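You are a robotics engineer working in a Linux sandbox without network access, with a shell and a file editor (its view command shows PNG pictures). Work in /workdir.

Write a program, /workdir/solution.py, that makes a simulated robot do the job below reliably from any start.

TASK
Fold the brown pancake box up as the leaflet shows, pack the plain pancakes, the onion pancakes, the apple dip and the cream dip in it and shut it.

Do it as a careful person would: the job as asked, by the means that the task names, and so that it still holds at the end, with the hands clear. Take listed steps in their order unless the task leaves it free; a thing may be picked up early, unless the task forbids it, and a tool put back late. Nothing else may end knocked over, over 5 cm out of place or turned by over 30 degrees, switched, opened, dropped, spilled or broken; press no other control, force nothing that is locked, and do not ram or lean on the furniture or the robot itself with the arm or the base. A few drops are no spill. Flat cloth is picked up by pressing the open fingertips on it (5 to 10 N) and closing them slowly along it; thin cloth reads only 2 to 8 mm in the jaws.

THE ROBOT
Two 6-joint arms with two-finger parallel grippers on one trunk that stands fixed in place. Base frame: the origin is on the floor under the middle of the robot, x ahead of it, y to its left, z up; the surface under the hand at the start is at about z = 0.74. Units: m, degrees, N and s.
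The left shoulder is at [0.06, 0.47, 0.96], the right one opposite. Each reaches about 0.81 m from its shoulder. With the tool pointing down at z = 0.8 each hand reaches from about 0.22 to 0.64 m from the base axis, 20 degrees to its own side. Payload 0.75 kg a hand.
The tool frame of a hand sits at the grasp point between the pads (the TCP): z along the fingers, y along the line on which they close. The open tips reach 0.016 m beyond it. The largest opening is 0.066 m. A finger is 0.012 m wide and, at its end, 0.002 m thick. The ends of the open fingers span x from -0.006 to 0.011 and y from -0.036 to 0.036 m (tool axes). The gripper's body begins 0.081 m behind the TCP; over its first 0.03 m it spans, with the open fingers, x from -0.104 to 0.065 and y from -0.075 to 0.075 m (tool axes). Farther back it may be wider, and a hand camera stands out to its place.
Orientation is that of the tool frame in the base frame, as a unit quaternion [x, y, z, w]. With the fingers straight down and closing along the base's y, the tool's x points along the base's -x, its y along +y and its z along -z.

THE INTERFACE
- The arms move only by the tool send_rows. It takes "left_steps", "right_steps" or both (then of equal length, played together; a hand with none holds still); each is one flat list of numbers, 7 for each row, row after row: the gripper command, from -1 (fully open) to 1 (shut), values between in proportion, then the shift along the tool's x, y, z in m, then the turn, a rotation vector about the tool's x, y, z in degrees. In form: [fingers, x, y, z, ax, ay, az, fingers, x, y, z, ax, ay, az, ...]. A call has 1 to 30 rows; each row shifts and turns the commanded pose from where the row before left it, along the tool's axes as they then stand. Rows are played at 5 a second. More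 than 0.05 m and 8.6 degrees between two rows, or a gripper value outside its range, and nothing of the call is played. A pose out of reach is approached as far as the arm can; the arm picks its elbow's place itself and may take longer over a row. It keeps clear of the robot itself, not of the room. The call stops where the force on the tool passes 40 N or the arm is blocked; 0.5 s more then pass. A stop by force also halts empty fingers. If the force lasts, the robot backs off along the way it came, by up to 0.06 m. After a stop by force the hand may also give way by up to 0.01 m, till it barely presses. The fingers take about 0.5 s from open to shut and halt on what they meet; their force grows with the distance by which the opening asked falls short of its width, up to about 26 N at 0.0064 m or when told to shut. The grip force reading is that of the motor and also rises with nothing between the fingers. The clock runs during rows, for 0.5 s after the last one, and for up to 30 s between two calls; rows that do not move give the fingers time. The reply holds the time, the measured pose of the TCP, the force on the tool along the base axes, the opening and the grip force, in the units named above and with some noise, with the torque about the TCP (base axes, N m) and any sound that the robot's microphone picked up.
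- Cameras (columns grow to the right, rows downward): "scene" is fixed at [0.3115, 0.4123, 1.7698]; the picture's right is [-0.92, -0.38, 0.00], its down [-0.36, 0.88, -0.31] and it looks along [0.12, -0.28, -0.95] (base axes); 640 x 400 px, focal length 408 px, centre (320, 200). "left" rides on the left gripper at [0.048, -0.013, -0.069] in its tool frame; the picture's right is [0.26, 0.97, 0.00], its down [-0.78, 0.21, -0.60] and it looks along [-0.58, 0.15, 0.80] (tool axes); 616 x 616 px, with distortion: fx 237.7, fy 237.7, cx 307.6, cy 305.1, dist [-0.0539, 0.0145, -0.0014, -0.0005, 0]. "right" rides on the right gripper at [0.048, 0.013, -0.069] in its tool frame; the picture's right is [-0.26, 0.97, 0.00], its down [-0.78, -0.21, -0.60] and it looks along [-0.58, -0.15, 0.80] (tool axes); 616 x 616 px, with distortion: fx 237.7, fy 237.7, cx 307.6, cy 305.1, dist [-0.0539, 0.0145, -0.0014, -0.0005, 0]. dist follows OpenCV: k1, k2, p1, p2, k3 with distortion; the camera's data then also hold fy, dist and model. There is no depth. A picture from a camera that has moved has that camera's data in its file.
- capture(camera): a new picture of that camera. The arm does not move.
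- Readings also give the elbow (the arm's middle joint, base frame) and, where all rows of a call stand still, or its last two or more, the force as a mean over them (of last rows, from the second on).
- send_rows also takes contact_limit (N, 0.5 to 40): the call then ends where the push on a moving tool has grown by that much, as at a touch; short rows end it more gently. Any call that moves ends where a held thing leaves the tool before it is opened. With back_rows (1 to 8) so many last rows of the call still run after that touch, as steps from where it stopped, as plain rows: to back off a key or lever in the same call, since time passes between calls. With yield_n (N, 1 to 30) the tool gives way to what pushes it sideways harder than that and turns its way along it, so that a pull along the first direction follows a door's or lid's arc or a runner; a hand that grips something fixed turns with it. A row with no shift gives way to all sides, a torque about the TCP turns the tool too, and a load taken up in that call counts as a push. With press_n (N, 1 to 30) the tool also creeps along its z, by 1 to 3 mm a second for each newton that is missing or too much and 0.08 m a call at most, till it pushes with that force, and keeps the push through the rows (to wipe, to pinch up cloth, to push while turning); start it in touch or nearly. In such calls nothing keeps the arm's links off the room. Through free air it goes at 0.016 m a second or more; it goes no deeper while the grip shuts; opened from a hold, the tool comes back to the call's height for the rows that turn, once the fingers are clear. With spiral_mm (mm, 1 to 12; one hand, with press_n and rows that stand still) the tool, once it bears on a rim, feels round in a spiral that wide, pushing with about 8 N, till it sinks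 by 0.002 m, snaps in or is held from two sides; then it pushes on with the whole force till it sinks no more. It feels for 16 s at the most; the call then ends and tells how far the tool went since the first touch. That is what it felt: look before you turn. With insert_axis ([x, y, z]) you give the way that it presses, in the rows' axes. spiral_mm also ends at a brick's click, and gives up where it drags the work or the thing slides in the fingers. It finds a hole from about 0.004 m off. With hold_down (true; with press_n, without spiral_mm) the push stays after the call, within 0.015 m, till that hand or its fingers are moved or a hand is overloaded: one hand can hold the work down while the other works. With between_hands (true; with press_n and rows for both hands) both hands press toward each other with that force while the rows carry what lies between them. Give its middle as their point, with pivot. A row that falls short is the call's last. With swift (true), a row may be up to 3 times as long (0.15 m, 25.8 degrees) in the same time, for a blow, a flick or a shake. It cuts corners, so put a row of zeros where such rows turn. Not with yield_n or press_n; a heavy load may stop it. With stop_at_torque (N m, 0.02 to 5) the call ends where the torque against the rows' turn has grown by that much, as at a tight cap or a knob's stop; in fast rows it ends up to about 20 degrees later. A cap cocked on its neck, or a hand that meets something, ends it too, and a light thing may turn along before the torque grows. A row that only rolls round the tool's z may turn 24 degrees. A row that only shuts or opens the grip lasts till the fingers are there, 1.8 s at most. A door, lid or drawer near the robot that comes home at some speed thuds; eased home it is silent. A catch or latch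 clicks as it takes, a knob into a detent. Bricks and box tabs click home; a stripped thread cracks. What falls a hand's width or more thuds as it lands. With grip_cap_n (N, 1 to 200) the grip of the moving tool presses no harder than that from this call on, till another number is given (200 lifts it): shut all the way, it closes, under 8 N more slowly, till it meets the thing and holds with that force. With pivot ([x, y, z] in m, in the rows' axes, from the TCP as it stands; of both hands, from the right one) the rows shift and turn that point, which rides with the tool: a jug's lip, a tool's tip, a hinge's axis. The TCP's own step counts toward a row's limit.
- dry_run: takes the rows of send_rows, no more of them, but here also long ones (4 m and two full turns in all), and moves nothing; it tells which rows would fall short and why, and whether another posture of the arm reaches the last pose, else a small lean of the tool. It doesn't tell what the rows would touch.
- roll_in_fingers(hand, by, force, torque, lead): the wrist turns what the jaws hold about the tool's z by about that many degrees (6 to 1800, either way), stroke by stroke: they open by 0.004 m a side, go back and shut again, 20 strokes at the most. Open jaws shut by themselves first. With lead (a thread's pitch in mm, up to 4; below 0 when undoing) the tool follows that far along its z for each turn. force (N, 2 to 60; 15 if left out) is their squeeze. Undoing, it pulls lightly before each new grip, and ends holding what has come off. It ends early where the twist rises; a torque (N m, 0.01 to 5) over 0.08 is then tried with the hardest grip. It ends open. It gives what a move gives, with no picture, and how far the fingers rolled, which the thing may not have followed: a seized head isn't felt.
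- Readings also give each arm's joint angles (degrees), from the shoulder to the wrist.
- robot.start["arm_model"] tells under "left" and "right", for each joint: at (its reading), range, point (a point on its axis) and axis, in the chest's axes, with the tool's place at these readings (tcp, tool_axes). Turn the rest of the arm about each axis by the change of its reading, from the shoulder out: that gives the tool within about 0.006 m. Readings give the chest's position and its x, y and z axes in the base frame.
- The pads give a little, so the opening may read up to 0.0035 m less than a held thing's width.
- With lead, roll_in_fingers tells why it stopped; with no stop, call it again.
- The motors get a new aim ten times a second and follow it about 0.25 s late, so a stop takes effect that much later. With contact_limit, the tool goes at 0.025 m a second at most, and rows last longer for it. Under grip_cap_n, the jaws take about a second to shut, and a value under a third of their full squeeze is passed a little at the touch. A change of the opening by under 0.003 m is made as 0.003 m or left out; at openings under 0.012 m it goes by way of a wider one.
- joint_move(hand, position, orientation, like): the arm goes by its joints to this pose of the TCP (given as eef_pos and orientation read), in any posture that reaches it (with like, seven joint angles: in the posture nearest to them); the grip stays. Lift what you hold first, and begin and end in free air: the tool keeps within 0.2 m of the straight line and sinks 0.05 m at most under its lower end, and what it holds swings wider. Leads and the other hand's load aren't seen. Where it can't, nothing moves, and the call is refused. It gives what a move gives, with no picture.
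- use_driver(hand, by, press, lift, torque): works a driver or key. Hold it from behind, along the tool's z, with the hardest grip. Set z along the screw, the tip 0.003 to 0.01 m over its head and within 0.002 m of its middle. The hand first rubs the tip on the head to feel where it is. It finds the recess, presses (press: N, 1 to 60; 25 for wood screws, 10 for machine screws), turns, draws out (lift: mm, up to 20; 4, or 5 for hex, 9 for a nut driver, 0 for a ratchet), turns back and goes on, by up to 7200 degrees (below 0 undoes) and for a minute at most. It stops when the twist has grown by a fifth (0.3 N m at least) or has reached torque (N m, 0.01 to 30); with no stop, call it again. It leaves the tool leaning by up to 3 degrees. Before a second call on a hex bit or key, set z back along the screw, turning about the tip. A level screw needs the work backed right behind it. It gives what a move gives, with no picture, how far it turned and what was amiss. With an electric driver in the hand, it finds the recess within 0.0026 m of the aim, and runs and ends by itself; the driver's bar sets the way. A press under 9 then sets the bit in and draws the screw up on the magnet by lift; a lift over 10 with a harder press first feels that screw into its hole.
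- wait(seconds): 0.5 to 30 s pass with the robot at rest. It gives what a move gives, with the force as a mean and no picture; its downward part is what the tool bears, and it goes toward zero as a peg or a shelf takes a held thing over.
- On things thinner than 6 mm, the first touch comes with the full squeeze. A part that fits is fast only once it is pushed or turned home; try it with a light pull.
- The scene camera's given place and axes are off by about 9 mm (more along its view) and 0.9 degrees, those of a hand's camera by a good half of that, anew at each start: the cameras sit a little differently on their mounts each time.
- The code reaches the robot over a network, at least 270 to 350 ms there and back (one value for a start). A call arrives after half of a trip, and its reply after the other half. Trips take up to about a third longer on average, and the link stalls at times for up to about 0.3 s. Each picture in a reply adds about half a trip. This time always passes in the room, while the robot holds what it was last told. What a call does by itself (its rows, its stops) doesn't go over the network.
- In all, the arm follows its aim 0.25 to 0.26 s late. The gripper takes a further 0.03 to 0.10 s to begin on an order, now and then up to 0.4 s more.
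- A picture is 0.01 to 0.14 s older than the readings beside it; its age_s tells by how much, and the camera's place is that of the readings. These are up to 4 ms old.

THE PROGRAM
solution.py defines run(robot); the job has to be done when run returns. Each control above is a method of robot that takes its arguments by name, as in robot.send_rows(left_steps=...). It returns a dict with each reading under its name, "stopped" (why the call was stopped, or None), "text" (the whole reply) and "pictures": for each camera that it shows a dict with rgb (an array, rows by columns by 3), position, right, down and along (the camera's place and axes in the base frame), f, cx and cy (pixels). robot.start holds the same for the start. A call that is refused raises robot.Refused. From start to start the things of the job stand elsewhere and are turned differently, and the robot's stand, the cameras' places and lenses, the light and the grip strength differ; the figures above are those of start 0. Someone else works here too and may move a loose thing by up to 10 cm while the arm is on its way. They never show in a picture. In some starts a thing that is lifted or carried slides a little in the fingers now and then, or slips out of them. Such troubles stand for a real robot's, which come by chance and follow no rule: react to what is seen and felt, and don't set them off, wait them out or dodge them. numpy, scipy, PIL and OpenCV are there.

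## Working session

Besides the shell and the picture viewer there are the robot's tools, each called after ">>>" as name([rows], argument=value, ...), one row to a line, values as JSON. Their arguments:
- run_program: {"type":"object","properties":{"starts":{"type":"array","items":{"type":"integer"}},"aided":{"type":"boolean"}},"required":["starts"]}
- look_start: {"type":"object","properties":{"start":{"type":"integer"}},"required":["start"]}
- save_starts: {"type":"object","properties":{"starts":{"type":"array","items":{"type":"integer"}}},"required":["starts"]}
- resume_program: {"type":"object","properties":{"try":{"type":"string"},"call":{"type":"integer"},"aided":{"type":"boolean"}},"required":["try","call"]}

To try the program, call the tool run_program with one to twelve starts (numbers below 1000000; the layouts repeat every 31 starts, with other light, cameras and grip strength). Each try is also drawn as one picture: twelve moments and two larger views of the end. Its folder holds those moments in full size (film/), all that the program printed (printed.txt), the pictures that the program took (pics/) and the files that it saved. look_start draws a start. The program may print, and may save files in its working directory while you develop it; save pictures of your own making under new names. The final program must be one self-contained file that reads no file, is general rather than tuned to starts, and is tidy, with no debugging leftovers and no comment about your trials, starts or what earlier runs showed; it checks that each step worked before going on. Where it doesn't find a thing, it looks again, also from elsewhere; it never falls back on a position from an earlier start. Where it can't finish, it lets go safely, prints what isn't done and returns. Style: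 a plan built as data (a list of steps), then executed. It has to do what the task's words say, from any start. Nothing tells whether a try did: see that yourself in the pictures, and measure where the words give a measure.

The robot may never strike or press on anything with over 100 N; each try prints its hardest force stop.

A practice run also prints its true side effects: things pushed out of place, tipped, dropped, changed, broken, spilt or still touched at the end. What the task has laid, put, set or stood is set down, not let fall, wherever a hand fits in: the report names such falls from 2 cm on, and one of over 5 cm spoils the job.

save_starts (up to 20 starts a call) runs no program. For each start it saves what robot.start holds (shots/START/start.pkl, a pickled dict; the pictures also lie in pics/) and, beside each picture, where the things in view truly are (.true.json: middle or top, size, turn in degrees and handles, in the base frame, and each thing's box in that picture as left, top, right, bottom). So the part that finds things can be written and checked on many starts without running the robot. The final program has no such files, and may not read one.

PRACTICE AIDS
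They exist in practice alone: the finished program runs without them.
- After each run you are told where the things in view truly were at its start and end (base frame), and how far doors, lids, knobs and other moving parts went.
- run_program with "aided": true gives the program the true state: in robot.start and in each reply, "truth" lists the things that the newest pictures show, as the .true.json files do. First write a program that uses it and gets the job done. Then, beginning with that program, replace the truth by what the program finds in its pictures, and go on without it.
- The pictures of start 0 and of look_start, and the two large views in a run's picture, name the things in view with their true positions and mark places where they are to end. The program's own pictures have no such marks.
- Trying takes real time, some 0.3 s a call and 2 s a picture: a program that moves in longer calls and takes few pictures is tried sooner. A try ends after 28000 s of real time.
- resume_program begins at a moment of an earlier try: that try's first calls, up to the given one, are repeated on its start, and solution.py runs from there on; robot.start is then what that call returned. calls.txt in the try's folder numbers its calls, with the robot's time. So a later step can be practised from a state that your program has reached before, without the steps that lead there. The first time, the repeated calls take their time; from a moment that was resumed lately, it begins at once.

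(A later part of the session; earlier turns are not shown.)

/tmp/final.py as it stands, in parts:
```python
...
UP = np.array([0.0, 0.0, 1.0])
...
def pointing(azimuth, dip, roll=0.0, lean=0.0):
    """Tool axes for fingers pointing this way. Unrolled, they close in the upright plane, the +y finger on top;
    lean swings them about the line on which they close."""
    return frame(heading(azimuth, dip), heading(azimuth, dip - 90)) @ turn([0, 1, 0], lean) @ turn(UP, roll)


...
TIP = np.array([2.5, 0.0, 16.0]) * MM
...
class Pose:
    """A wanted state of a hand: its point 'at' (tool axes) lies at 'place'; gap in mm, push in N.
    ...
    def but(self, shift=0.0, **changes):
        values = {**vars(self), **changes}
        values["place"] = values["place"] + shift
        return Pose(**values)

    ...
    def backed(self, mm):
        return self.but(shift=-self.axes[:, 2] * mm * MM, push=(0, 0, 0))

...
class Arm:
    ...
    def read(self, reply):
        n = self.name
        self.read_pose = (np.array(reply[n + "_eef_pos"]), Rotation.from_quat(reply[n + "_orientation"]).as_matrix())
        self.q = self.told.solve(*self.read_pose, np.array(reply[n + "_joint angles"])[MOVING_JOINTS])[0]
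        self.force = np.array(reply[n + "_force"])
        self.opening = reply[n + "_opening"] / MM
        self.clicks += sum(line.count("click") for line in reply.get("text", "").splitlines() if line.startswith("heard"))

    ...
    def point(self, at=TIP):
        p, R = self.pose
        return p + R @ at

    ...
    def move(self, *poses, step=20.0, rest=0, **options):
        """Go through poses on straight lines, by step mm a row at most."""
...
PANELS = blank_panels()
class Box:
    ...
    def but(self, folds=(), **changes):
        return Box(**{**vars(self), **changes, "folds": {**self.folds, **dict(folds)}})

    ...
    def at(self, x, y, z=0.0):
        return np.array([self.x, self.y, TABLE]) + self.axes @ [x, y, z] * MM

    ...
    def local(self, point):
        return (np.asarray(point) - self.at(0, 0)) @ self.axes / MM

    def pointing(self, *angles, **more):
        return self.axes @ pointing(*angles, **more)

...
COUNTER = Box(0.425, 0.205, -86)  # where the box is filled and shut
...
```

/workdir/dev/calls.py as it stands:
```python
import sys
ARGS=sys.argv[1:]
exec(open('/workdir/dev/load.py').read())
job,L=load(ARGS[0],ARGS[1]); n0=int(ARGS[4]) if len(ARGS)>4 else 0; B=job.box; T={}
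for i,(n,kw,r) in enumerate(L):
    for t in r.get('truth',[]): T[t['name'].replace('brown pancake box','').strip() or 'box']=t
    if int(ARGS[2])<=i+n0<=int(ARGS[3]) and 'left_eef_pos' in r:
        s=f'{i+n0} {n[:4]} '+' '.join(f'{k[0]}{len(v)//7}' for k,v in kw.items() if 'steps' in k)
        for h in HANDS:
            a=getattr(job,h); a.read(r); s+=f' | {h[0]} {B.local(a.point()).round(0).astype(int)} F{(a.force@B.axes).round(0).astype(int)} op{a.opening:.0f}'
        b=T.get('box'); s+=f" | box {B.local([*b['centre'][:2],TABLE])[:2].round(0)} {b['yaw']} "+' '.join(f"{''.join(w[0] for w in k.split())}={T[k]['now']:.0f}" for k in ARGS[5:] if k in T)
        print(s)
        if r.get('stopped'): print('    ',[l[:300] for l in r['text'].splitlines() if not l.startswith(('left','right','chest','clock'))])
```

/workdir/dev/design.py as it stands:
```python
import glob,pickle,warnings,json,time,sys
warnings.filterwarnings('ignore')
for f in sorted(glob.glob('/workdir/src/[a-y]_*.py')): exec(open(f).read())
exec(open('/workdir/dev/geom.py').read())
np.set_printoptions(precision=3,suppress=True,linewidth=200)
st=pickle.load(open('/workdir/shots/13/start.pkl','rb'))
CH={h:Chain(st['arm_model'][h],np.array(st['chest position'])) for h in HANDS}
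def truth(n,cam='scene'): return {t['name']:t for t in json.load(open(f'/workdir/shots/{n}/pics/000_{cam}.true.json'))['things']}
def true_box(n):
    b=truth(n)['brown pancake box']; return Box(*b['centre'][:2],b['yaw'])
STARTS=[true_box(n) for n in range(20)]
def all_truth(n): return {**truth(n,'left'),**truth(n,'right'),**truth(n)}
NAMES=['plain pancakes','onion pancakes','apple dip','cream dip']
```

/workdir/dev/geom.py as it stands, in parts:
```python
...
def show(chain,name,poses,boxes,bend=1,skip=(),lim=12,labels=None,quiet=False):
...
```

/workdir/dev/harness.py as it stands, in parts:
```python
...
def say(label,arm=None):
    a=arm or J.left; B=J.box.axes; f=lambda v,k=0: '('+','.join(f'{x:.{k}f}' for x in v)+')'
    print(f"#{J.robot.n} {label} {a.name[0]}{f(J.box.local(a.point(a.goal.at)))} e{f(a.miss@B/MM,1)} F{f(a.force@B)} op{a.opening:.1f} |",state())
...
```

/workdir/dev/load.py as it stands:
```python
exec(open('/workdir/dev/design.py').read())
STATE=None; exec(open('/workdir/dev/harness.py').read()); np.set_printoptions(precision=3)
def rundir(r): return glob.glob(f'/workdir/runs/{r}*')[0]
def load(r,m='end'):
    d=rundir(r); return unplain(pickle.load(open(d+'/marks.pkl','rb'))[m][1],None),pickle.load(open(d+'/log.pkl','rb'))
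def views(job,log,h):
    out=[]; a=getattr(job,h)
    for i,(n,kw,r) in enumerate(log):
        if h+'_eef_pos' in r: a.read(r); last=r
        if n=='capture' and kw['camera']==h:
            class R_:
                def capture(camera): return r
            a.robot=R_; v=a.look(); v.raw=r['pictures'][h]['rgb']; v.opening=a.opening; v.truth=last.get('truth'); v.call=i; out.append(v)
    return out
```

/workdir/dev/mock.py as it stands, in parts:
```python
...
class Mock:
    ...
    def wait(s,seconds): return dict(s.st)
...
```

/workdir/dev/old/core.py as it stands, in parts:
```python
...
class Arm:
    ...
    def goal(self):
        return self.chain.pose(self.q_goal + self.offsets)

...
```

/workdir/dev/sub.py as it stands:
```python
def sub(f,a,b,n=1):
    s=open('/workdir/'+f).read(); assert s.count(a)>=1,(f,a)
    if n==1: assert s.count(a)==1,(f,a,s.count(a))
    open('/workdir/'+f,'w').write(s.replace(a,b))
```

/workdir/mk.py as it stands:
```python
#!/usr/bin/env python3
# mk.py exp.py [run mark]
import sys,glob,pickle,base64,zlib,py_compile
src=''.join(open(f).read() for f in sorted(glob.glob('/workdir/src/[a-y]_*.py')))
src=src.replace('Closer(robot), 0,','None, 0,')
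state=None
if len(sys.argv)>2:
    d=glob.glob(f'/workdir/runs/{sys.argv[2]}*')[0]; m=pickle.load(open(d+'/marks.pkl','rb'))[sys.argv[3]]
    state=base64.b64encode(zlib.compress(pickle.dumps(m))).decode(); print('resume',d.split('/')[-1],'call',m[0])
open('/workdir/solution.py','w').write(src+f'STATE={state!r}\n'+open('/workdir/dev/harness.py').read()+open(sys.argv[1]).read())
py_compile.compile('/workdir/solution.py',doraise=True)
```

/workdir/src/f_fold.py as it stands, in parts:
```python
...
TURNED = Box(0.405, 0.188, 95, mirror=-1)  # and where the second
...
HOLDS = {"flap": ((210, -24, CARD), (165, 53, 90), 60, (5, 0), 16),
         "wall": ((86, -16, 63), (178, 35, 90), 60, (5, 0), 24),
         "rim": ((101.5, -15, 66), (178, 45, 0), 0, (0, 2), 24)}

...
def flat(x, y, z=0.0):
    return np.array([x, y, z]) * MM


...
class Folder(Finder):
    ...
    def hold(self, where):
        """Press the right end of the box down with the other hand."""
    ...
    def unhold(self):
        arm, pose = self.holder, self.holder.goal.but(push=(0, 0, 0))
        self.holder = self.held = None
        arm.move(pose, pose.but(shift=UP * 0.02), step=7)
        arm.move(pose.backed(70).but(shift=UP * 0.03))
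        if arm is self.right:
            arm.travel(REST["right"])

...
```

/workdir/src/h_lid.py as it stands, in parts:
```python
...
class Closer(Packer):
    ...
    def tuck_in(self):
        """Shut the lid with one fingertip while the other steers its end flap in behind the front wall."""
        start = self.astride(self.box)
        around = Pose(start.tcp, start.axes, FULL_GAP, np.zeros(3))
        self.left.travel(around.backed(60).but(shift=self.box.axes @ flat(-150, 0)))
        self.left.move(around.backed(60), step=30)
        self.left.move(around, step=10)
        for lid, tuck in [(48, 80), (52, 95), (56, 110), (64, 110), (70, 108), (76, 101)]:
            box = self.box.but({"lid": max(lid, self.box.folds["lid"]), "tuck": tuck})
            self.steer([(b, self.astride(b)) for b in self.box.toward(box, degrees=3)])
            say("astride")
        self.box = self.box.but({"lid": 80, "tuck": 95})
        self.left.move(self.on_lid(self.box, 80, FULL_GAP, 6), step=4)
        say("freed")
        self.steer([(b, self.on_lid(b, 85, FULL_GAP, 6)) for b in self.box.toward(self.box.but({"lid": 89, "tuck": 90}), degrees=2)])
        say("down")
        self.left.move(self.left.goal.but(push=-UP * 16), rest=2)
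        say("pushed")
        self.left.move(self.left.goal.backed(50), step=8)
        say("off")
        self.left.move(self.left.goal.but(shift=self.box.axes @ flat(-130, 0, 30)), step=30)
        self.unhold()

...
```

```bash
cd /workdir; sed -n '1,22p' runs/065_start18/printed.txt | sed -E 's/ (lbe|lfe|liw|low|lwt)=[0-9]+//g' | cut -c1-170; grep -nE "^==|Could|STOP|NOTE|hold r|in box|spot" runs/065_start18/printed.txt | cut -c1-130; python3 dev/calls.py 065 34 562 598 0 'lid' 'right wall top' 2>&1 | cut -c1-170; ls runs/065_start18/film
```

```text
== 23 raise the right outer wall #304 t=839 d(-5,-6,0) bw=90 fw=89 rfe=90 riw=23
#308 raised l(-99,-19,108) e(-2.7,1.1,0.9) F(-3,8,4) op0.0 | d(-5,-6,0) bw~89 fw~89 rbe=88 rfe=90 riw=45 row=70 rwt=10
#309 over l(-63,-21,79) e(-0.5,-0.7,2.2) F(-3,8,10) op0.0 | d(-5,-6,0) bw~89 fw=89 rbe=90 rfe=90 riw=67 row=90 rwt=14
#310 press l(-61,-20,77) e(0.2,-0.2,2.9) F(-4,6,20) op0.0 | d(-5,-6,0) bw~89 fw=89 rbe=90 rfe=90 riw=45 row=90 rwt=42
#311 press l(-58,-20,73) e(2.3,0.3,1.3) F(-4,3,24) op0.0 | d(-5,-6,0) bw~89 fw=89 rbe=90 rfe=90 riw=34 row=90 rwt=80
#312 press l(-57,-20,67) e(1.3,-0.0,0.5) F(-1,-10,8) op0.0 | d(-5,-6,0) bw~89 fw=89 rbe=90 rfe=90 riw=34 row=90 rwt=86
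#313 press l(-56,-20,62) e(-0.4,-0.4,0.3) F(-5,-7,11) op0.0 | d(-5,-6,0) bw~89 fw=89 rbe=90 rfe=90 riw=34 row=90 rwt=94
#313 ironed l(-56,-20,62) e(-0.4,-0.4,0.3) F(-5,-7,11) op0.0 | d(-5,-6,0) bw~89 fw=89 rbe=90 rfe=90 riw=34 row=90 rwt=94
#314 off l(-120,-19,99) e(0.1,1.1,-0.9) F(1,-7,-8) op0.0 | d(-5,-6,0) bw~89 fw~89 rbe=87 rfe=90 riw=34 row=51 rwt=51
== 24 roll the right inner wall down #314 t=869 d(-5,-6,0) bw~89 fw~89 rbe=87 rfe=90 riw=34 row=51 rwt=51
#317 rolled l(-65,-19,30) e(1.0,0.6,1.4) F(-6,9,3) op46.4 | d(-5,-6,0) bw~89 fw=89 rbe=90 rfe=90 riw=54 row=88 rwt=86
#318 low l(-74,-18,20) e(2.6,1.6,1.0) F(-6,9,4) op41.2 | d(-5,-6,0) bw~89 fw=89 rbe=90 rfe=90 riw=59 row=89 rwt=97
#319 STOP stopped in row 4 (left hand): the held thing left the tool; the commanded pose is now the measured one
#321 closed l(-90,-18,25) e(4.8,1.5,0.3) F(-2,6,3) op20.9 | d(-5,-6,0) bw~89 fw=89 rbe=90 rfe=91 riw=104 row=90 rwt=70
#322 squeezed l(-92,-19,25) e(3.4,0.9,0.4) F(-1,3,5) op15.7 | d(-4,-6,0) bw~89 fw=89 rbe=90 rfe=90 riw=112 row=90 rwt=68
#324 STOP stopped in row 4 (left hand): the held thing left the tool; the commanded pose is now the measured one
#326 STOP stopped in row 5 (left hand): the held thing left the tool; the commanded pose is now the measured one
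#328 NOTE heard: click, click
#328 seated l(-99,-19,21) e(0.9,0.8,4.4) F(-1,1,17) op8.7 | d(-5,-6,0) bw~89 fw=89 rbe=90 rfe=90 riw=100 row=90 rwt=80
#330 off l(-101,-29,113) e(-1.1,1.1,-2.5) F(1,-1,-7) op39.7 | d(-5,-6,0) fw~89 rfe=90 riw=100 row=90 rwt=80
== 25 press the right tabs home #330 t=904 d(-5,-6,0) fw~89 rfe=90 riw=100 row=90 rwt=80
#335 press l(-95,-16,65) e(2.8,-0.6,1.0) F(4,-6,25) op43.8 | d(-4,-7,0) bw~89 fw~89 rbe=90 rfe=90 riw=90 row=90 rwt=90
1:== 23 raise the right outer wall #304 t=839 d(-5,-6,0) bw=90 fw=89 lfe=90 liw=85 low=90 lwt=95 rfe=90 riw=23
10:== 24 roll the right inner wall down #314 t=869 d(-5,-6,0) bw~89 fw~89 lfe=90 liw=85 low=90 lwt=95 rbe=87 rfe=90 riw=34 row=51 
13:#319 STOP stopped in row 4 (left hand): the held thing left the tool; the commanded pose is now the measured one
16:#324 STOP stopped in row 4 (left hand): the held thing left the tool; the commanded pose is now the measured one
17:#326 STOP stopped in row 5 (left hand): the held thing left the tool; the commanded pose is now the measured one
18:#328 NOTE heard: click, click
21:== 25 press the right tabs home #330 t=904 d(-5,-6,0) fw~89 lfe=90 liw=84 low=90 lwt=95 rfe=90 riw=100 row=90 rwt=80
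26:== 26 turn the box back #340 t=924 d(-4,-7,0) bw=90 fw=89 lfe=90 liw=84 low=90 lwt=95 rfe=90 rwt=89
34:== 27 pack the plain pancakes #363 t=984 d(-4,-7,-0) bw=90 fw=89 liw=84 low=90 lwt=95 rwt=88
36:spot plain pancakes [ 0.39 -0.07  0.74] 0
37:spot plain pancakes [ 0.39 -0.07  0.74] 1
47:spot plain pancakes [0.28 0.12 0.74] 2
48:spot plain pancakes [0.28 0.12 0.74] 1
56:in box {'plain pancakes': array([-36.67,  31.9 ])}
57:== 28 pack the onion pancakes #398 t=1070 d(-4,-7,-0) bw=90 fw=89 lbe=90 liw=84 low=90 lwt=95 rwt=88
58:spot onion pancakes [ 0.31 -0.17  0.74] 4
59:spot onion pancakes [ 0.31 -0.17  0.74] 0
69:spot onion pancakes [0.29 0.12 0.74] 0
70:spot onion pancakes [0.29 0.12 0.74] 0
78:in box {'plain pancakes': array([-36.68,  31.89]), 'onion pancakes': array([33.8 , 35.53])}
79:== 29 pack the apple dip #432 t=1159 d(-4,-6,1) bw=90 fw=90 lbe=90 liw=84 low=90 lwt=95 rwt=88
80:spot apple dip [ 0.4  -0.15  0.74] 1
81:spot apple dip [ 0.4  -0.15  0.74] 0
91:spot apple dip [0.29 0.12 0.74] 1
92:spot apple dip [0.29 0.12 0.74] 0
100:in box {'plain pancakes': array([-36.44,  33.06]), 'onion pancakes': array([33.98, 35.36]), 'apple dip': array([-35.32, -27.23
101:== 30 pack the cream dip #466 t=1247 d(-4,-6,0) bw=90 fw=90 liw=84 low=90 lwt=95 rfe=90 rwt=88
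104:spot cream dip [ 0.29 -0.09  0.74] 1
105:spot cream dip [ 0.29 -0.09  0.74] 0
115:spot cream dip [0.29 0.12 0.74] 2
116:spot cream dip [0.29 0.12 0.74] 0
124:in box {'plain pancakes': array([-35.54,  31.96]), 'onion pancakes': array([33.96, 35.38]), 'cream dip': array([ 34.87, -27.89
125:== 31 bend the lid's end flap #504 t=1344 d(-4,-6,0) bw=90 fw=90 lfe=90 liw=84 low=90 lwt=95 rwt=88
126:#507 hold r(86,-17,61) e(-0.4,-1.3,-2.5) F(8,-8,26) op60.0 | d(-4,-6,0) bw=90 fw=90 lfe=90 lwt=95 rbe=90 riw=85 row=90 rwt=95
133:== 32 bend the lid's left wing #522 t=1394 d(-4,-4,1) bw=90 fw=90 rbe=90 rfe=90 riw=85 row=90 rwt=95 tf=66
144:== 33 bend the lid's right wing #538 t=1443 d(-4,-4,1) bw=89 fw=90 rbe=90 rfe=90 riw=85 row=90 rwt=95 tf=66
156:== 34 lower the lid #563 t=1516 d(-5,-5,1) fw=90 liw=84 llw=87 low=90 lwt=95 rlw=93 rwt=94 tf=66
157:#566 hold r(100,-18,63) e(-1.2,-3.0,-2.8) F(-9,10,24) op0.0 | d(-5,-5,1) bw=89 fw=90 rbe=90 rfe=90 riw=86 rlw=93 row=90 rwt=95
165:== 35 shut the lid #578 t=1564 d(-4,-4,1) bw~91 fw=90 llw=87 lwt=95 l=34 rbe=90 rfe=90 riw=85 rlw=93 row=90 rwt=95
171:#587 STOP stopped in row 3 (left hand): the held thing left the tool; the commanded pose is now the measured one
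180:Could not shut the lid: the box is not to be found.
186:== end  #629 t=1681 d(291,65,83) tilt68 bw=91 fw=89 liw=85 llw=89 low=90 lwt=95 l=91 rlw=93 row=90 rwt=87 tf=89
00_837s.png
01_882s.png
02_978s.png
03_1032s.png
04_1090s.png
05_1211s.png
06_1276s.png
07_1415s.png
08_1492s.png
09_1572s.png
10_1666s.png
11_1681s.png
```

View /workdir/runs/065_start18/film.png

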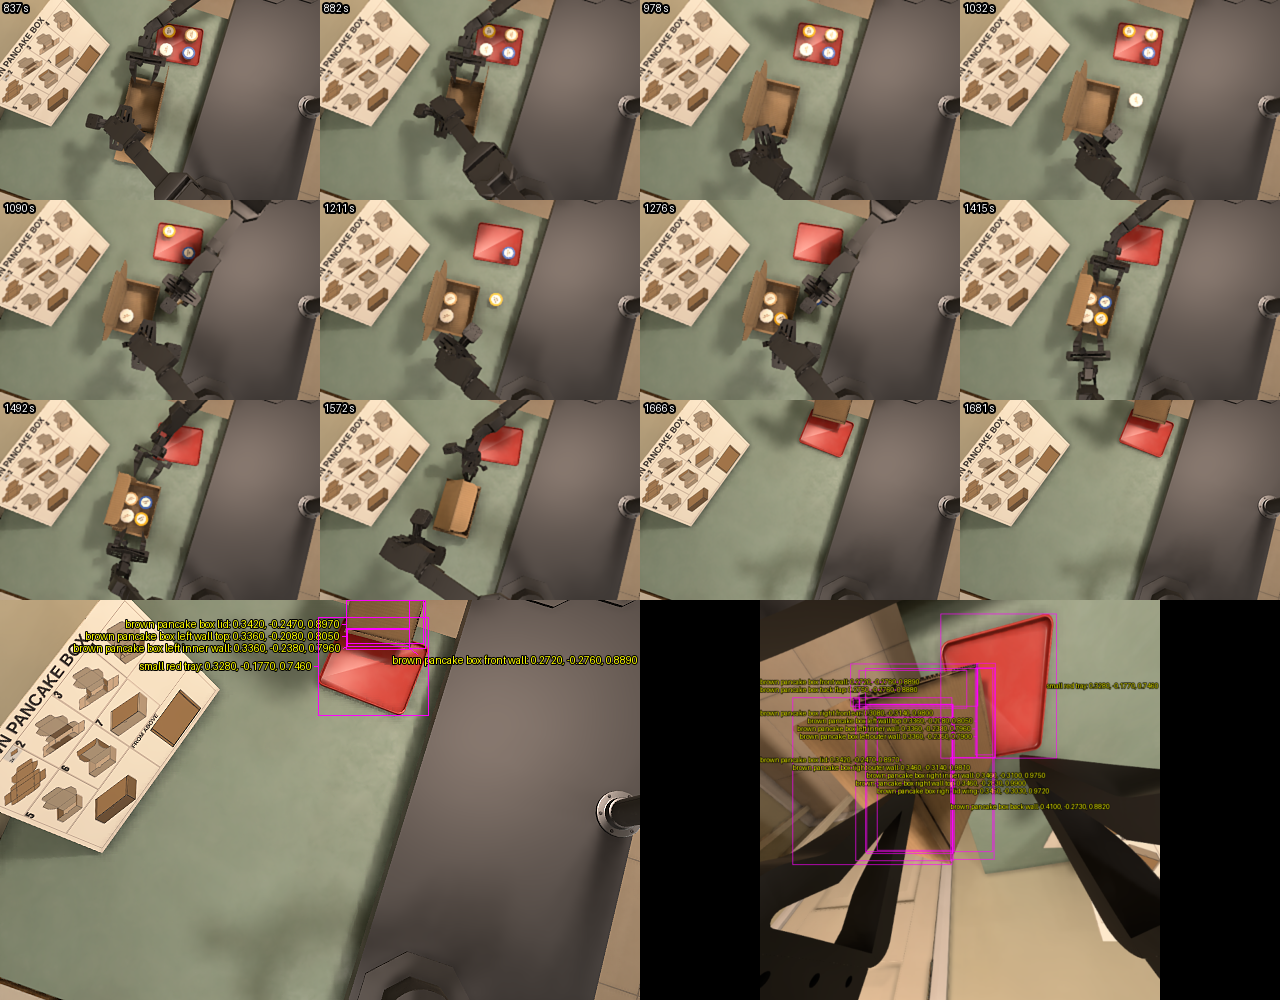

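```bash
cd /workdir; cat > /tmp/t.py <<'EOF'
exec(open('/workdir/dev/load.py').read())
for run,mk,base,a,b in (('065','35',304,564,600),('062',"34''",0,610,636)):
    job,log=load(run,mk); arm=job.right
    for i,(n,kw,r) in enumerate(log):
        if a<=i+base<=b and 'right_eef_pos' in r:
            arm.read(r); T={t['name']:t for t in r.get('truth',[])}; bx=T.get('brown pancake box')
            print(i+base,n,[k for k in kw],job.box.local(arm.point()).round(1),(arm.force@job.box.axes).round(0),round(arm.opening,1), bx and (job.box.local(bx['centre']).round(0),bx['tilt']))
EOF
python3 /tmp/t.py; ls runs/065_start18/pics | tail; grep -n "hold r(10" runs/05*/printed.txt | cut -c1-140; grep -n -A3 "off l" runs/053*/printed.txt | tail -6 | cut -c1-200
```

```text
564 send_rows ['right_steps'] [146.2 -18.3 146.9] [ 11. -10.   3.] 0.0 (array([-5., -4.,  2.]), 0)
565 send_rows ['right_steps'] [ 98.5 -17.   75.2] [ 11. -10.   3.] 0.0 (array([-5., -4.,  2.]), 0)
566 send_rows ['right_steps'] [ 98.8 -16.8  64.6] [-9. 10. 24.] 0.0 (array([-5., -4.,  2.]), 0)
567 send_rows ['left_steps'] [ 98.9 -16.8  64.6] [-8.  6. 25.] 0.0 (array([-5., -4.,  2.]), 0)
568 send_rows ['left_steps'] [ 98.9 -16.9  64.5] [-6.  6. 24.] 0.0 (array([-5., -4.,  2.]), 0)
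569 send_rows ['left_steps'] [ 99.  -16.9  64.6] [-5.  4. 23.] 0.0 (array([-5., -4.,  2.]), 0)
570 send_rows ['left_steps'] [ 99.  -16.9  64.6] [-5.  5. 24.] 0.0 (array([-5., -4.,  2.]), 0)
571 send_rows ['left_steps'] [ 99.  -16.9  64.5] [-4.  4. 24.] 0.0 (array([-5., -4.,  2.]), 0)
572 send_rows ['left_steps'] [ 99.1 -16.9  64.5] [-3.  4. 23.] 0.0 (array([-5., -4.,  2.]), 0)
573 send_rows ['left_steps'] [ 99.1 -16.9  64.5] [-3.  2. 25.] 0.0 (array([-4., -4.,  2.]), 0)
574 send_rows ['left_steps'] [ 99.1 -16.9  64.5] [-2.  2. 24.] 0.0 (array([-4., -4.,  2.]), 0)
575 send_rows ['left_steps'] [ 99.  -16.9  64.5] [-2.  2. 24.] 0.0 (array([-4., -4.,  2.]), 0)
577 send_rows ['left_steps'] [ 99.  -16.9  64.6] [-0.  2. 24.] 0.0 (array([-4., -4.,  2.]), 0)
579 send_rows ['left_steps'] [ 99.1 -16.9  64.5] [-1.  1. 23.] 0.0 (array([-4., -4.,  2.]), 0)
580 send_rows ['left_steps'] [ 99.1 -16.9  64.5] [-1.  1. 24.] 0.0 (array([-4., -4.,  2.]), 0)
581 send_rows ['left_steps'] [ 99.1 -16.9  64.5] [-1.  1. 23.] 0.0 (array([-4., -4.,  2.]), 0)
582 send_rows ['left_steps'] [ 99.1 -16.9  64.5] [-1.  1. 24.] 0.0 (array([-4., -4.,  2.]), 0)
583 send_rows ['left_steps'] [ 99.1 -16.8  64.5] [-1.  0. 23.] 0.0 (array([-4., -4.,  2.]), 0)
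584 send_rows ['left_steps'] [ 99.2 -16.8  64.5] [-2.  2. 23.] 0.0 (array([-4., -4.,  2.]), 0)
585 send_rows ['left_steps'] [ 99.1 -16.8  64.5] [-1.  1. 24.] 0.0 (array([-4., -4.,  2.]), 0)
586 send_rows ['left_steps'] [ 99.2 -16.8  64.5] [-1.  2. 23.] 0.0 (array([-4., -4.,  1.]), 0)
587 send_rows ['left_steps'] [ 99.2 -16.5  65. ] [-5.  6.  0.] 0.0 (array([-3., -3.,  2.]), 0)
588 send_rows ['right_steps'] [ 99.1 -16.4  64.6] [ 8. -7. 25.] 0.0 (array([-3., -3.,  2.]), 0)
589 send_rows ['left_steps'] [ 99.1 -16.3  64.5] [ 7. -7. 26.] 0.0 (array([-3., -3.,  1.]), 0)
590 send_rows ['left_steps'] [ 99.1 -16.3  64.5] [ 6. -7. 27.] 0.0 (array([-3., -3.,  1.]), 0)
591 send_rows ['left_steps'] [ 99.1 -16.4  64.5] [ 5. -6. 27.] 0.0 (array([-3., -3.,  1.]), 0)
592 send_rows ['left_steps'] [ 99.1 -16.4  64.5] [ 4. -5. 26.] 0.0 (array([-3., -3.,  1.]), 0)
593 send_rows ['left_steps'] [ 99.  -16.4  64.5] [ 6. -4. 26.] 0.0 (array([-3., -3.,  2.]), 0)
594 send_rows ['left_steps'] [ 99.  -16.4  64.5] [ 4. -4. 27.] 0.0 (array([-3., -3.,  2.]), 0)
595 send_rows ['right_steps'] [100.9 -15.3  76.3] [-3.  2. -9.] 0.0 (array([ 0., -4.,  8.]), 3)
596 send_rows ['right_steps'] [149.6 -13.9 138.1] [-15.  14.  -8.] 0.0 (array([77., -2., 41.]), 22)
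597 joint_move ['hand', 'position', 'like', 'orientation'] [153.1 -15.  133.3] [-4.  5. -1.] 0.0 (array([79., -3., 39.]), 20)
598 send_rows ['right_steps'] [ 446.8 -114.3  246.7] [-8. 10. -2.] 66.1 (array([ 504., -105.,  131.]), 70)
599 joint_move ['hand', 'position', 'like', 'orientation'] [ 448.1 -115.2  246.8] [-8. 11. -2.] 66.1 (array([ 501., -106.,  131.]), 68)
600 send_rows ['left_steps'] [ 448.8 -115.7  247.1] [-5.  8. -3.] 66.1 (array([ 502., -107.,  131.]), 68)
610 send_rows ['right_steps'] [149.4 -15.  148.1] [ 10. -11.   2.] 0.0 (array([-11.,   7.,   1.]), 0)
611 send_rows ['right_steps'] [100.4 -13.6  74.6] [ 13. -13.   4.] 0.0 (array([-11.,   7.,   1.]), 0)
612 send_rows ['right_steps'] [ 99.  -13.4  64.2] [-1.  1. 24.] 0.0 (array([-11.,   7.,   2.]), 0)
613 send_rows ['left_steps'] [ 99.  -13.4  64. ] [-0.  0. 24.] 0.0 (array([-11.,   7.,   1.]), 0)
614 send_rows ['left_steps'] [ 98.9 -13.4  64. ] [-1. -0. 25.] 0.0 (array([-11.,   7.,   1.]), 0)
615 send_rows ['left_steps'] [ 98.9 -13.4  64. ] [-1.  1. 25.] 0.0 (array([-11.,   7.,   1.]), 0)
616 send_rows ['left_steps'] [ 98.9 -13.4  64. ] [-0.  1. 25.] 0.0 (array([-11.,   7.,   1.]), 0)
617 send_rows ['left_steps'] [ 98.9 -13.4  64. ] [-1.  2. 25.] 0.0 (array([-11.,   7.,   1.]), 0)
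618 send_rows ['left_steps'] [ 98.9 -13.4  64. ] [-0.  1. 24.] 0.0 (array([-11.,   7.,   1.]), 0)
619 send_rows ['left_steps'] [ 99.  -13.4  64. ] [-1.  1. 24.] 0.0 (array([-11.,   7.,   1.]), 0)
620 send_rows ['left_steps'] [ 99.  -13.4  64. ] [-1.  1. 24.] 0.0 (array([-11.,   7.,   1.]), 0)
621 send_rows ['left_steps'] [ 99.  -13.4  64. ] [-1.  0. 24.] 0.0 (array([-11.,   7.,   1.]), 0)
623 send_rows ['left_steps'] [ 99.  -13.4  64. ] [-0.  1. 25.] 0.0 (array([-11.,   7.,   1.]), 0)
625 send_rows ['left_steps'] [ 99.  -13.4  64. ] [ 0.  1. 25.] 0.0 (array([-11.,   7.,   1.]), 0)
626 send_rows ['left_steps', 'grip_cap_n'] [ 99.  -13.4  64. ] [-1.  1. 24.] 0.0 (array([-11.,   7.,   1.]), 0)
627 send_rows ['left_steps'] [ 99.  -13.4  64. ] [-0.  1. 26.] 0.0 (array([-11.,   7.,   1.]), 0)
628 send_rows ['left_steps'] [ 99.  -13.4  63.9] [-1.  1. 25.] 0.0 (array([-11.,   7.,   1.]), 0)
629 send_rows ['left_steps'] [ 99.  -13.4  63.9] [-2.  1. 24.] 0.0 (array([-11.,   7.,   1.]), 0)
630 send_rows ['left_steps'] [ 99.  -13.4  63.9] [-0.  1. 24.] 0.0 (array([-11.,   7.,   1.]), 0)
631 send_rows ['right_steps'] [ 99.2 -13.6  66.2] [-16.  14. -10.] 0.0 (array([-11.,   7.,   3.]), 1)
632 send_rows ['right_steps', 'grip_cap_n'] [ 97.1 -14.4  73.5] [-16.  14.  -6.] 24.0 (array([-4.,  7.,  2.]), 0)
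633 send_rows ['right_steps'] [156.  -17.  118.6] [-14.  15.  -7.] 24.1 (array([73.,  4., 25.]), 13)
634 send_rows ['right_steps'] [ 450.1 -113.9  244.5] [-8. 10. -3.] 65.8 (array([496., -91., 127.]), 67)
635 send_rows ['left_steps'] [ 451.8 -114.1  244.7] [-7. 10. -3.] 66.0 (array([498., -90., 128.]), 67)
636 send_rows ['left_steps'] [ 452.1 -114.5  244.8] [-5. 10. -4.] 65.8 (array([498., -91., 128.]), 67)
681_left.json
681_left.png
683_left.json
683_left.png
685_scene.json
685_scene.png
688_left.json
688_left.png
690_left.json
690_left.png
runs/052_start13/printed.txt:1:#478 hold r(101,-14,64) e(-0.2,1.2,-2.2) F(5,-5,25) op0.0 | d(6,3,-1) bw~89 fw~89 llw=85 rlw=90
11:#497 off l(-22,-36,118) e(-1.5,-1.6,0.4) F(0,1,-7) op65.7 | d(6,2,-1) bw~91 l=91 rlw=90 tf=89
12-== shut #498 t=1229 d(6,2,-1) llw=89 l=91 rlw=90 tf=89
13-== end #498 t=1229 d(6,2,-1) llw=89 l=91 rlw=90 tf=89
```

```bash
cd /workdir; cat > /tmp/e1.py <<'EOF'
exec(open('/workdir/dev/sub.py').read())
sub('src/f_fold.py','''"rim": ((101.5, -15, 66), (178, 45, 0), 0, (0, 2), 24)}''','''"rim": ((99, -15, 66), (178, 18, 0), 0, (0, 2), 24)}''')
sub('src/h_lid.py','''push=-UP * 16), rest=2)''','''push=-UP * 12), rest=2)''')
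EOF
python3 /tmp/e1.py; cat > ex/t_hold.py <<'EOF'
def main(j):
    j.unhold(); say('un',j.right)
    old=HOLDS['rim']
    for dx,dz in ((0,0),(-2,0),(3,0)):
        HOLDS['rim']=((old[0][0]+dx,*old[0][1:]),*old[1:])
        j.hold('rim'); j.robot.wait(seconds=3); a=j.right; p=a.goal.but(push=(0,0,0))
        a.move(p,p.but(shift=UP*0.02),step=7); say('lifted',a); print(j.robot.T['box'])
        j.holder=j.held=None
        a.move(p.backed(70).but(shift=UP*0.03)); say('away',a)
EOF
cat > /tmp/t.py <<'EOF'
exec(open('/workdir/dev/design.py').read())
for st in (COUNTER,TURNED,COUNTER.but(x=0.44,y=0.22,yaw=-82),COUNTER.but(x=0.41,y=0.19,yaw=-90)):
    place,angles,gap,inset,force=HOLDS['rim']; b=st.but({n:90 for n in PANELS if n not in ('floor','lid')}).but({'lid':40})
    p=Pose(b.at(*place),b.pointing(*angles),gap,TIP-flat(*inset)); show(CH['right'],'right',[p.backed(70).but(shift=UP*.03),p],[b,b],lim=30)
EOF
python3 /tmp/t.py; ./mk.py ex/t_hold.py 063 23
```

```text
    0 q [ 39  46  87 102  51 -40]  
    1 q [ 45  59  70 104  45 -37]  right front ear:10(tip) right back ear:23(tip) right outer:2(tip) right rim:0(tip) right inner:2(tip) right wing:6(tip) table:27(rail)
    0 q [ 36  48  82  94  56 144]  
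    1 q [ 42  61  67  96  51 146]  right front ear:10(tip) right back ear:23(tip) right outer:2(tip) right rim:0(tip) right inner:2(tip) right wing:6(tip) table:27(rail)
    0 q [ 38  52  72  92  54 -30]  
    1 q [ 44  67  54  92  49 -25]  right front ear:10(tip) right back ear:23(tip) right outer:2(tip) right rim:0(tip) right inner:2(tip) right wing:6(tip) table:27(rail)
    0 q [ 41  40  98 112  48 -50]  
    1 q [ 47  54  82 116  44 -49]  right front ear:10(tip) right back ear:23(tip) right outer:2(tip) right rim:0(tip) right inner:2(tip) right wing:6(tip) table:27(rail)
resume 063_start18 call 304
```

>>> resume_program(try="063_start18", call=304, aided=true)

```text
start 18: the program ran to its end; ended at 894 s after 21 calls; force stops 0; side effects: none; picture: runs/066_start18/film.png
truly, at the start (base frame, m): brown pancake box middle [0.329, 0.253, 0.741], turned -112.0 degrees; plain pancakes middle [0.387, -0.068, 0.757], turned -81.0 degrees; brown pancake box inside top [0.333, 0.251, 0.743], turned -112.0 degrees; onion pancakes middle [0.305, -0.164, 0.757], turned -81.0 degrees; apple dip middle [0.4, -0.149, 0.757], turned -81.0 degrees; cream dip middle [0.292, -0.083, 0.757], turned -81.0 degrees; brown pancake box right outer wall middle [0.279, 0.127, 0.741], turned to 0.0 degrees (shut 90.0, open 0.0); brown pancake box right wall top middle [0.266, 0.095, 0.741], turned to 0.0 degrees (shut 90.0, open 0.0); brown pancake box right back ear middle [0.373, 0.094, 0.741], turned to 0.0 degrees (shut 90.0, open 0.0); small red tray middle [0.346, -0.116, 0.746], turned -81.0 degrees; brown pancake box right inner wall middle [0.254, 0.063, 0.741], turned to 0.0 degrees (shut 90.0, open 0.0); brown pancake box right front ear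 middle [0.188, 0.168, 0.741], turned to -0.0 degrees (shut 90.0, open 0.0); brown pancake box back wall middle [0.422, 0.216, 0.741], turned to -0.0 degrees (shut 90.0, open 0.0); brown pancake box front wall middle [0.236, 0.29, 0.741], turned to 0.0 degrees (shut 90.0, open 0.0); brown pancake box right lid wing middle [0.474, 0.071, 0.741], turned to 0.0 degrees (shut 90.0, open 0.0); brown pancake box lid middle [0.514, 0.179, 0.741], turned to 0.0 degrees (shut 90.0, open 0.0)
truly, at the end (base frame, m): brown pancake box middle [0.413, 0.12, 0.741], turned 97.0 degrees; plain pancakes middle [0.387, -0.068, 0.757], turned -81.0 degrees; brown pancake box inside top [0.409, 0.12, 0.743], turned 97.0 degrees; onion pancakes middle [0.305, -0.164, 0.757], turned -81.0 degrees; apple dip middle [0.4, -0.149, 0.757], turned -81.0 degrees; cream dip middle [0.292, -0.083, 0.757], turned -81.0 degrees; brown pancake box left wall top middle [0.425, 0.021, 0.804], turned to 93.6 degrees (shut 90.0, open 0.0); brown pancake box left lid wing middle [0.357, -0.003, 0.874], turned to 1.1 degrees (shut 90.0, open 0.0); brown pancake box left outer wall middle [0.425, 0.017, 0.773], turned to 89.6 degrees (shut 90.0, open 0.0); brown pancake box left inner wall middle [0.424, 0.024, 0.773], turned to 85.7 degrees (shut 90.0, open 0.0); brown pancake box left front ear middle [0.463, 0.025, 0.772], turned to 89.6 degrees (shut 90.0, open 0.0); brown pancake box lid middle [0.343, 0.112, 0.872], turned to -0.5 degrees (shut 90.0, open 0.0); brown pancake box right inner wall middle [0.39, 0.32, 0.754], turned to 23.2 degrees (shut 90.0, open 0.0); brown pancake box front wall middle [0.482, 0.128, 0.773], turned to 89.4 degrees (shut 90.0, open 0.0); brown pancake box right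 wall top middle [0.393, 0.289, 0.742], turned to -0.4 degrees (shut 90.0, open 0.0); brown pancake box back wall middle [0.344, 0.112, 0.773], turned to 89.5 degrees (shut 90.0, open 0.0)
truly, parts that move: brown pancake box right outer wall turns from 90 (shut) to 0 (open) degrees: 0 at the start, 0 to 0 on the way, 0 at the end; brown pancake box right wall top turns from 90 (shut) to 0 (open) degrees: 0 at the start, -0.4 to 0 on the way, -0.4 at the end; brown pancake box right back ear turns from 90 (shut) to 0 (open) degrees: 0 at the start, 0 to 86.4 on the way, 86.4 at the end; brown pancake box right inner wall turns from 90 (shut) to 0 (open) degrees: 0 at the start, 0 to 23.3 on the way, 23.2 at the end; brown pancake box right front ear turns from 90 (shut) to 0 (open) degrees: -0 at the start, -0 to 90.3 on the way, 90.3 at the end; brown pancake box back wall turns from 90 (shut) to 0 (open) degrees: -0 at the start, -0 to 89.7 on the way, 89.5 at the end; brown pancake box front wall turns from 90 (shut) to 0 (open) degrees: 0 at the start, 0 to 89.4 on the way, 89.4 at the end; brown pancake box right lid wing turns from 90 (shut) to 0 (open) degrees: 0 at the start, 0 to 0.1 on the way, 0.1 at the end
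#307 un r(426,117,249) e(-2.7,-2.0,-0.9) F(-7,-10,1) op66.1 | d(-5,-6,0) bw=90 fw=89 rbe=86 rfe=90 riw=23
#310 hold r(98,-13,64) e(-1.0,2.4,-2.4) F(2,6,26) op0.0 | d(-5,-6,0) fw=89 lfe=90 liw=85 low=90 lwt=95 rfe=90 riw=23
#312 lifted r(97,-13,85) e(-2.0,2.2,-1.5) F(-10,-13,-11) op0.0 | d(-5,-6,0) fw=89 lfe=90 liw=86 low=90 lwt=94 rfe=90 riw=23
{'name': 'brown pancake box', 'centre': [0.4, 0.192, 0.741], 'size': [0.206, 0.138, 0.003], 'yaw': 96.0, 'tilt': 0, 'foot_top_z': [0.74, 0.743]}
#313 away r(166,-19,119) e(-0.0,-1.3,1.0) F(-9,-11,-10) op0.0 | d(-5,-6,0) fw~89 lfe=90 liw=86 low=90 lwt=94 rfe=90 riw=23
#316 hold r(97,-15,64) e(-0.3,0.2,-2.1) F(-6,-7,23) op0.0 | d(-5,-6,0) fw=89 lfe=90 liw=86 low=90 lwt=94 rfe=90 riw=23
#318 lifted r(97,-13,84) e(0.2,1.6,-1.6) F(-12,-13,-10) op0.0 | d(-3,-7,0) fw=89 lfe=90 liw=86 low=90 lwt=94 rfe=90 riw=23
{'name': 'brown pancake box', 'centre': [0.399, 0.19, 0.741], 'size': [0.206, 0.138, 0.003], 'yaw': 96.0, 'tilt': 0, 'foot_top_z': [0.74, 0.743]}
#319 away r(162,-18,117) e(-1.8,-0.7,-1.0) F(-8,-11,-9) op0.0 | d(-3,-7,0) fw~89 lfe=90 liw=86 low=90 lwt=94 rfe=90 riw=23
#322 hold r(100,-15,64) e(-2.0,0.4,-2.3) F(1,1,26) op0.0 | d(-3,-7,0) fw=89 lfe=90 liw=86 low=90 lwt=94 rfe=90 riw=23
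#324 lifted r(101,-14,84) e(-1.3,1.5,-2.5) F(-10,-14,-11) op0.0 | d(-0,-12,-1) tilt5 fw=89 lfe=90 liw=86 low=90 lwt=94 rfe=90 riw=23
{'name': 'brown pancake box', 'centre': [0.395, 0.187, 0.756], 'size': [0.206, 0.138, 0.003], 'yaw': 95.0, 'tilt': 5, 'foot_top_z': [0.744, 0.769]}
#325 away r(168,-19,116) e(-0.2,-2.0,-1.2) F(-8,-12,-9) op0.0 | d(68,-3,1) bw=90 fw=89 lfe=90 liw=86 low=90 lwt=94 riw=23
== end  #325 t=894 d(68,-3,1) bw=90 fw=89 lfe=90 liw=86 low=90 lwt=94 riw=23
```

```bash
cd /workdir; cat > ex/t_hold.py <<'EOF'
def main(j):
    j.unhold(); a=j.right; home=j.box; c0=np.array(j.robot.T['box']['centre'][:2])
    V=[((102,-15,66),(178,18,0),0,(0,2),12),((102,-15,66),(178,18,0),0,(0,2),17),
       ((101,-15,66),(178,10,-90),60,(-5,0),24),((103,-15,66),(178,10,-90),60,(-5,0),24),
       ((101,-15,66),(178,80,90),50,(0,0),24),((103,-15,66),(178,80,90),50,(0,0),24),
       ((101,-15,66),(178,45,90),60,(5,0),24),((101,-15,66),(178,12,0),0,(0,2),24),((103,-15,66),(178,12,0),0,(0,2),24)]
    for v in V:
        HOLDS['rim']=v; print(v)
        b=j.robot.T['box']; d=np.array(b['centre'][:2])-c0; j.box=home.but(x=home.x+d[0],y=home.y+d[1],yaw=home.yaw+b['yaw']-96)
        try:
            j.hold('rim'); j.robot.wait(seconds=2); p=a.goal.but(push=(0,0,0))
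            a.move(p,p.but(shift=UP*0.015),step=7,rest=1); b=j.robot.T['box']; print('   ->',b['centre'],b['tilt'],b['foot_top_z'])
            j.holder=j.held=None
            if b['tilt']: break
            a.move(p.backed(50).but(shift=UP*0.03))
        except Trouble as e: print(e)
EOF
./mk.py ex/t_hold.py 063 23
```

```text
resume 063_start18 call 304
```

>>> resume_program(try="063_start18", call=304, aided=true)

```text
start 18: the program ran to its end; ended at 959 s after 46 calls; force stops 0; side effects: none; picture: runs/067_start18/film.png
truly, at the start (base frame, m): brown pancake box middle [0.329, 0.253, 0.741], turned -112.0 degrees; plain pancakes middle [0.387, -0.068, 0.757], turned -81.0 degrees; brown pancake box inside top [0.333, 0.251, 0.743], turned -112.0 degrees; onion pancakes middle [0.305, -0.164, 0.757], turned -81.0 degrees; apple dip middle [0.4, -0.149, 0.757], turned -81.0 degrees; cream dip middle [0.292, -0.083, 0.757], turned -81.0 degrees; brown pancake box right outer wall middle [0.279, 0.127, 0.741], turned to 0.0 degrees (shut 90.0, open 0.0); brown pancake box right wall top middle [0.266, 0.095, 0.741], turned to 0.0 degrees (shut 90.0, open 0.0); brown pancake box right back ear middle [0.373, 0.094, 0.741], turned to 0.0 degrees (shut 90.0, open 0.0); small red tray middle [0.346, -0.116, 0.746], turned -81.0 degrees; brown pancake box right inner wall middle [0.254, 0.063, 0.741], turned to 0.0 degrees (shut 90.0, open 0.0); brown pancake box right front ear middle [0.188, 0.168, 0.741], turned to -0.0 degrees (shut 90.0, open 0.0); brown pancake box back wall middle [0.422, 0.216, 0.741], turned to -0.0 degrees (shut 90.0, open 0.0); brown pancake box front wall middle [0.236, 0.29, 0.741], turned to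 0.0 degrees (shut 90.0, open 0.0); brown pancake box right lid wing middle [0.474, 0.071, 0.741], turned to 0.0 degrees (shut 90.0, open 0.0); brown pancake box lid middle [0.514, 0.179, 0.741], turned to 0.0 degrees (shut 90.0, open 0.0)
truly, at the end (base frame, m): brown pancake box middle [0.4, 0.192, 0.741], turned 96.0 degrees; plain pancakes middle [0.387, -0.068, 0.757], turned -81.0 degrees; brown pancake box inside top [0.396, 0.191, 0.743], turned 96.0 degrees; onion pancakes middle [0.305, -0.164, 0.757], turned -81.0 degrees; apple dip middle [0.4, -0.149, 0.757], turned -81.0 degrees; cream dip middle [0.292, -0.083, 0.757], turned -81.0 degrees; brown pancake box left wall top middle [0.41, 0.092, 0.804], turned to 93.8 degrees (shut 90.0, open 0.0); brown pancake box left outer wall middle [0.41, 0.089, 0.773], turned to 89.6 degrees (shut 90.0, open 0.0); brown pancake box left lid wing middle [0.342, 0.07, 0.874], turned to 1.1 degrees (shut 90.0, open 0.0); brown pancake box left front ear middle [0.448, 0.096, 0.772], turned to 89.6 degrees (shut 90.0, open 0.0); brown pancake box left inner wall middle [0.409, 0.096, 0.773], turned to 85.6 degrees (shut 90.0, open 0.0); brown pancake box right front ear middle [0.428, 0.295, 0.772], turned to 90.3 degrees (shut 90.0, open 0.0); brown pancake box right lid wing middle [0.319, 0.3, 0.874], turned to 0.1 degrees (shut 90.0, open 0.0); brown pancake box right inner wall middle [0.38, 0.392, 0.754], turned to 23.3 degrees (shut 90.0, open 0.0); brown pancake box right wall top middle [0.383, 0.361, 0.742], turned to -0.4 degrees (shut 90.0, open 0.0); brown pancake box right outer wall middle [0.387, 0.326, 0.742], turned to 0.0 degrees (shut 90.0, open 0.0)
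truly, parts that move: brown pancake box right outer wall turns from 90 (shut) to 0 (open) degrees: 0 at the start, 0 to 0.1 on the way, 0 at the end; brown pancake box right wall top turns from 90 (shut) to 0 (open) degrees: 0 at the start, -0.4 to 0 on the way, -0.4 at the end; brown pancake box right back ear turns from 90 (shut) to 0 (open) degrees: 0 at the start, 0 to 86.4 on the way, 86.4 at the end; brown pancake box right inner wall turns from 90 (shut) to 0 (open) degrees: 0 at the start, 0 to 23.3 on the way, 23.3 at the end; brown pancake box right front ear turns from 90 (shut) to 0 (open) degrees: -0 at the start, -0 to 90.3 on the way, 90.3 at the end; brown pancake box back wall turns from 90 (shut) to 0 (open) degrees: -0 at the start, -0 to 89.7 on the way, 89.7 at the end; brown pancake box front wall turns from 90 (shut) to 0 (open) degrees: 0 at the start, 0 to 89.4 on the way, 89.4 at the end; brown pancake box right lid wing turns from 90 (shut) to 0 (open) degrees: 0 at the start, 0 to 0.1 on the way, 0.1 at the end
((102, -15, 66), (178, 18, 0), 0, (0, 2), 12)
#310 hold r(100,-12,64) e(-1.6,2.9,-2.1) F(0,3,16) op0.0 | d(-5,-6,0) fw=89 lfe=90 liw=85 low=90 lwt=95 rfe=90 riw=23
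   -> [0.4, 0.192, 0.741] 0 [0.74, 0.743]
((102, -15, 66), (178, 18, 0), 0, (0, 2), 17)
#316 hold r(103,-15,62) e(0.8,0.1,-3.9) F(-6,-9,16) op0.0 | d(-5,-6,0) fw=89 lfe=90 liw=86 low=90 lwt=94 rfe=90 riw=23
   -> [0.4, 0.192, 0.741] 0 [0.74, 0.743]
((101, -15, 66), (178, 10, -90), 60, (-5, 0), 24)
#323 hold r(100,-14,65) e(-1.1,0.5,-0.5) F(-3,-3,25) op60.0 | d(-5,-6,0) fw=89 lfe=90 liw=86 low=90 lwt=94 rfe=90 riw=23
   -> [0.4, 0.192, 0.741] 0 [0.74, 0.743]
((103, -15, 66), (178, 10, -90), 60, (-5, 0), 24)
#329 hold r(101,-13,66) e(-1.9,1.6,-0.4) F(4,8,30) op60.0 | d(-5,-6,0) fw=89 lfe=90 liw=86 low=90 lwt=94 rfe=90 riw=23
   -> [0.4, 0.192, 0.741] 0 [0.74, 0.743]
((101, -15, 66), (178, 80, 90), 50, (0, 0), 24)
the right arm does not reach [0.43 0.08 0.91]
((103, -15, 66), (178, 80, 90), 50, (0, 0), 24)
the right arm does not reach [0.43 0.07 0.91]
((101, -15, 66), (178, 45, 90), 60, (5, 0), 24)
#335 hold r(100,-16,64) e(-0.7,-1.2,-1.9) F(-8,-9,25) op60.0 | d(-5,-6,0) fw=89 lfe=90 liw=86 low=90 lwt=94 rfe=90 riw=23
   -> [0.4, 0.192, 0.741] 0 [0.74, 0.743]
((101, -15, 66), (178, 12, 0), 0, (0, 2), 24)
#341 hold r(99,-14,64) e(-1.8,0.7,-2.2) F(-2,-1,24) op0.0 | d(-5,-6,0) fw=89 lfe=90 liw=86 low=90 lwt=94 rfe=90 riw=23
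   -> [0.4, 0.191, 0.741] 0 [0.74, 0.743]
((103, -15, 66), (178, 12, 0), 0, (0, 2), 24)
#347 hold r(102,-15,62) e(-0.7,-0.2,-4.0) F(-3,-1,25) op0.0 | d(-6,-6,0) fw=89 lfe=90 liw=86 low=90 lwt=94 rfe=90 riw=23
   -> [0.4, 0.192, 0.741] 0 [0.74, 0.743]
== end  #350 t=959 d(-6,-6,0) fw~89 lfe=90 liw=86 low=90 lwt=94 rfe=90 riw=23
```

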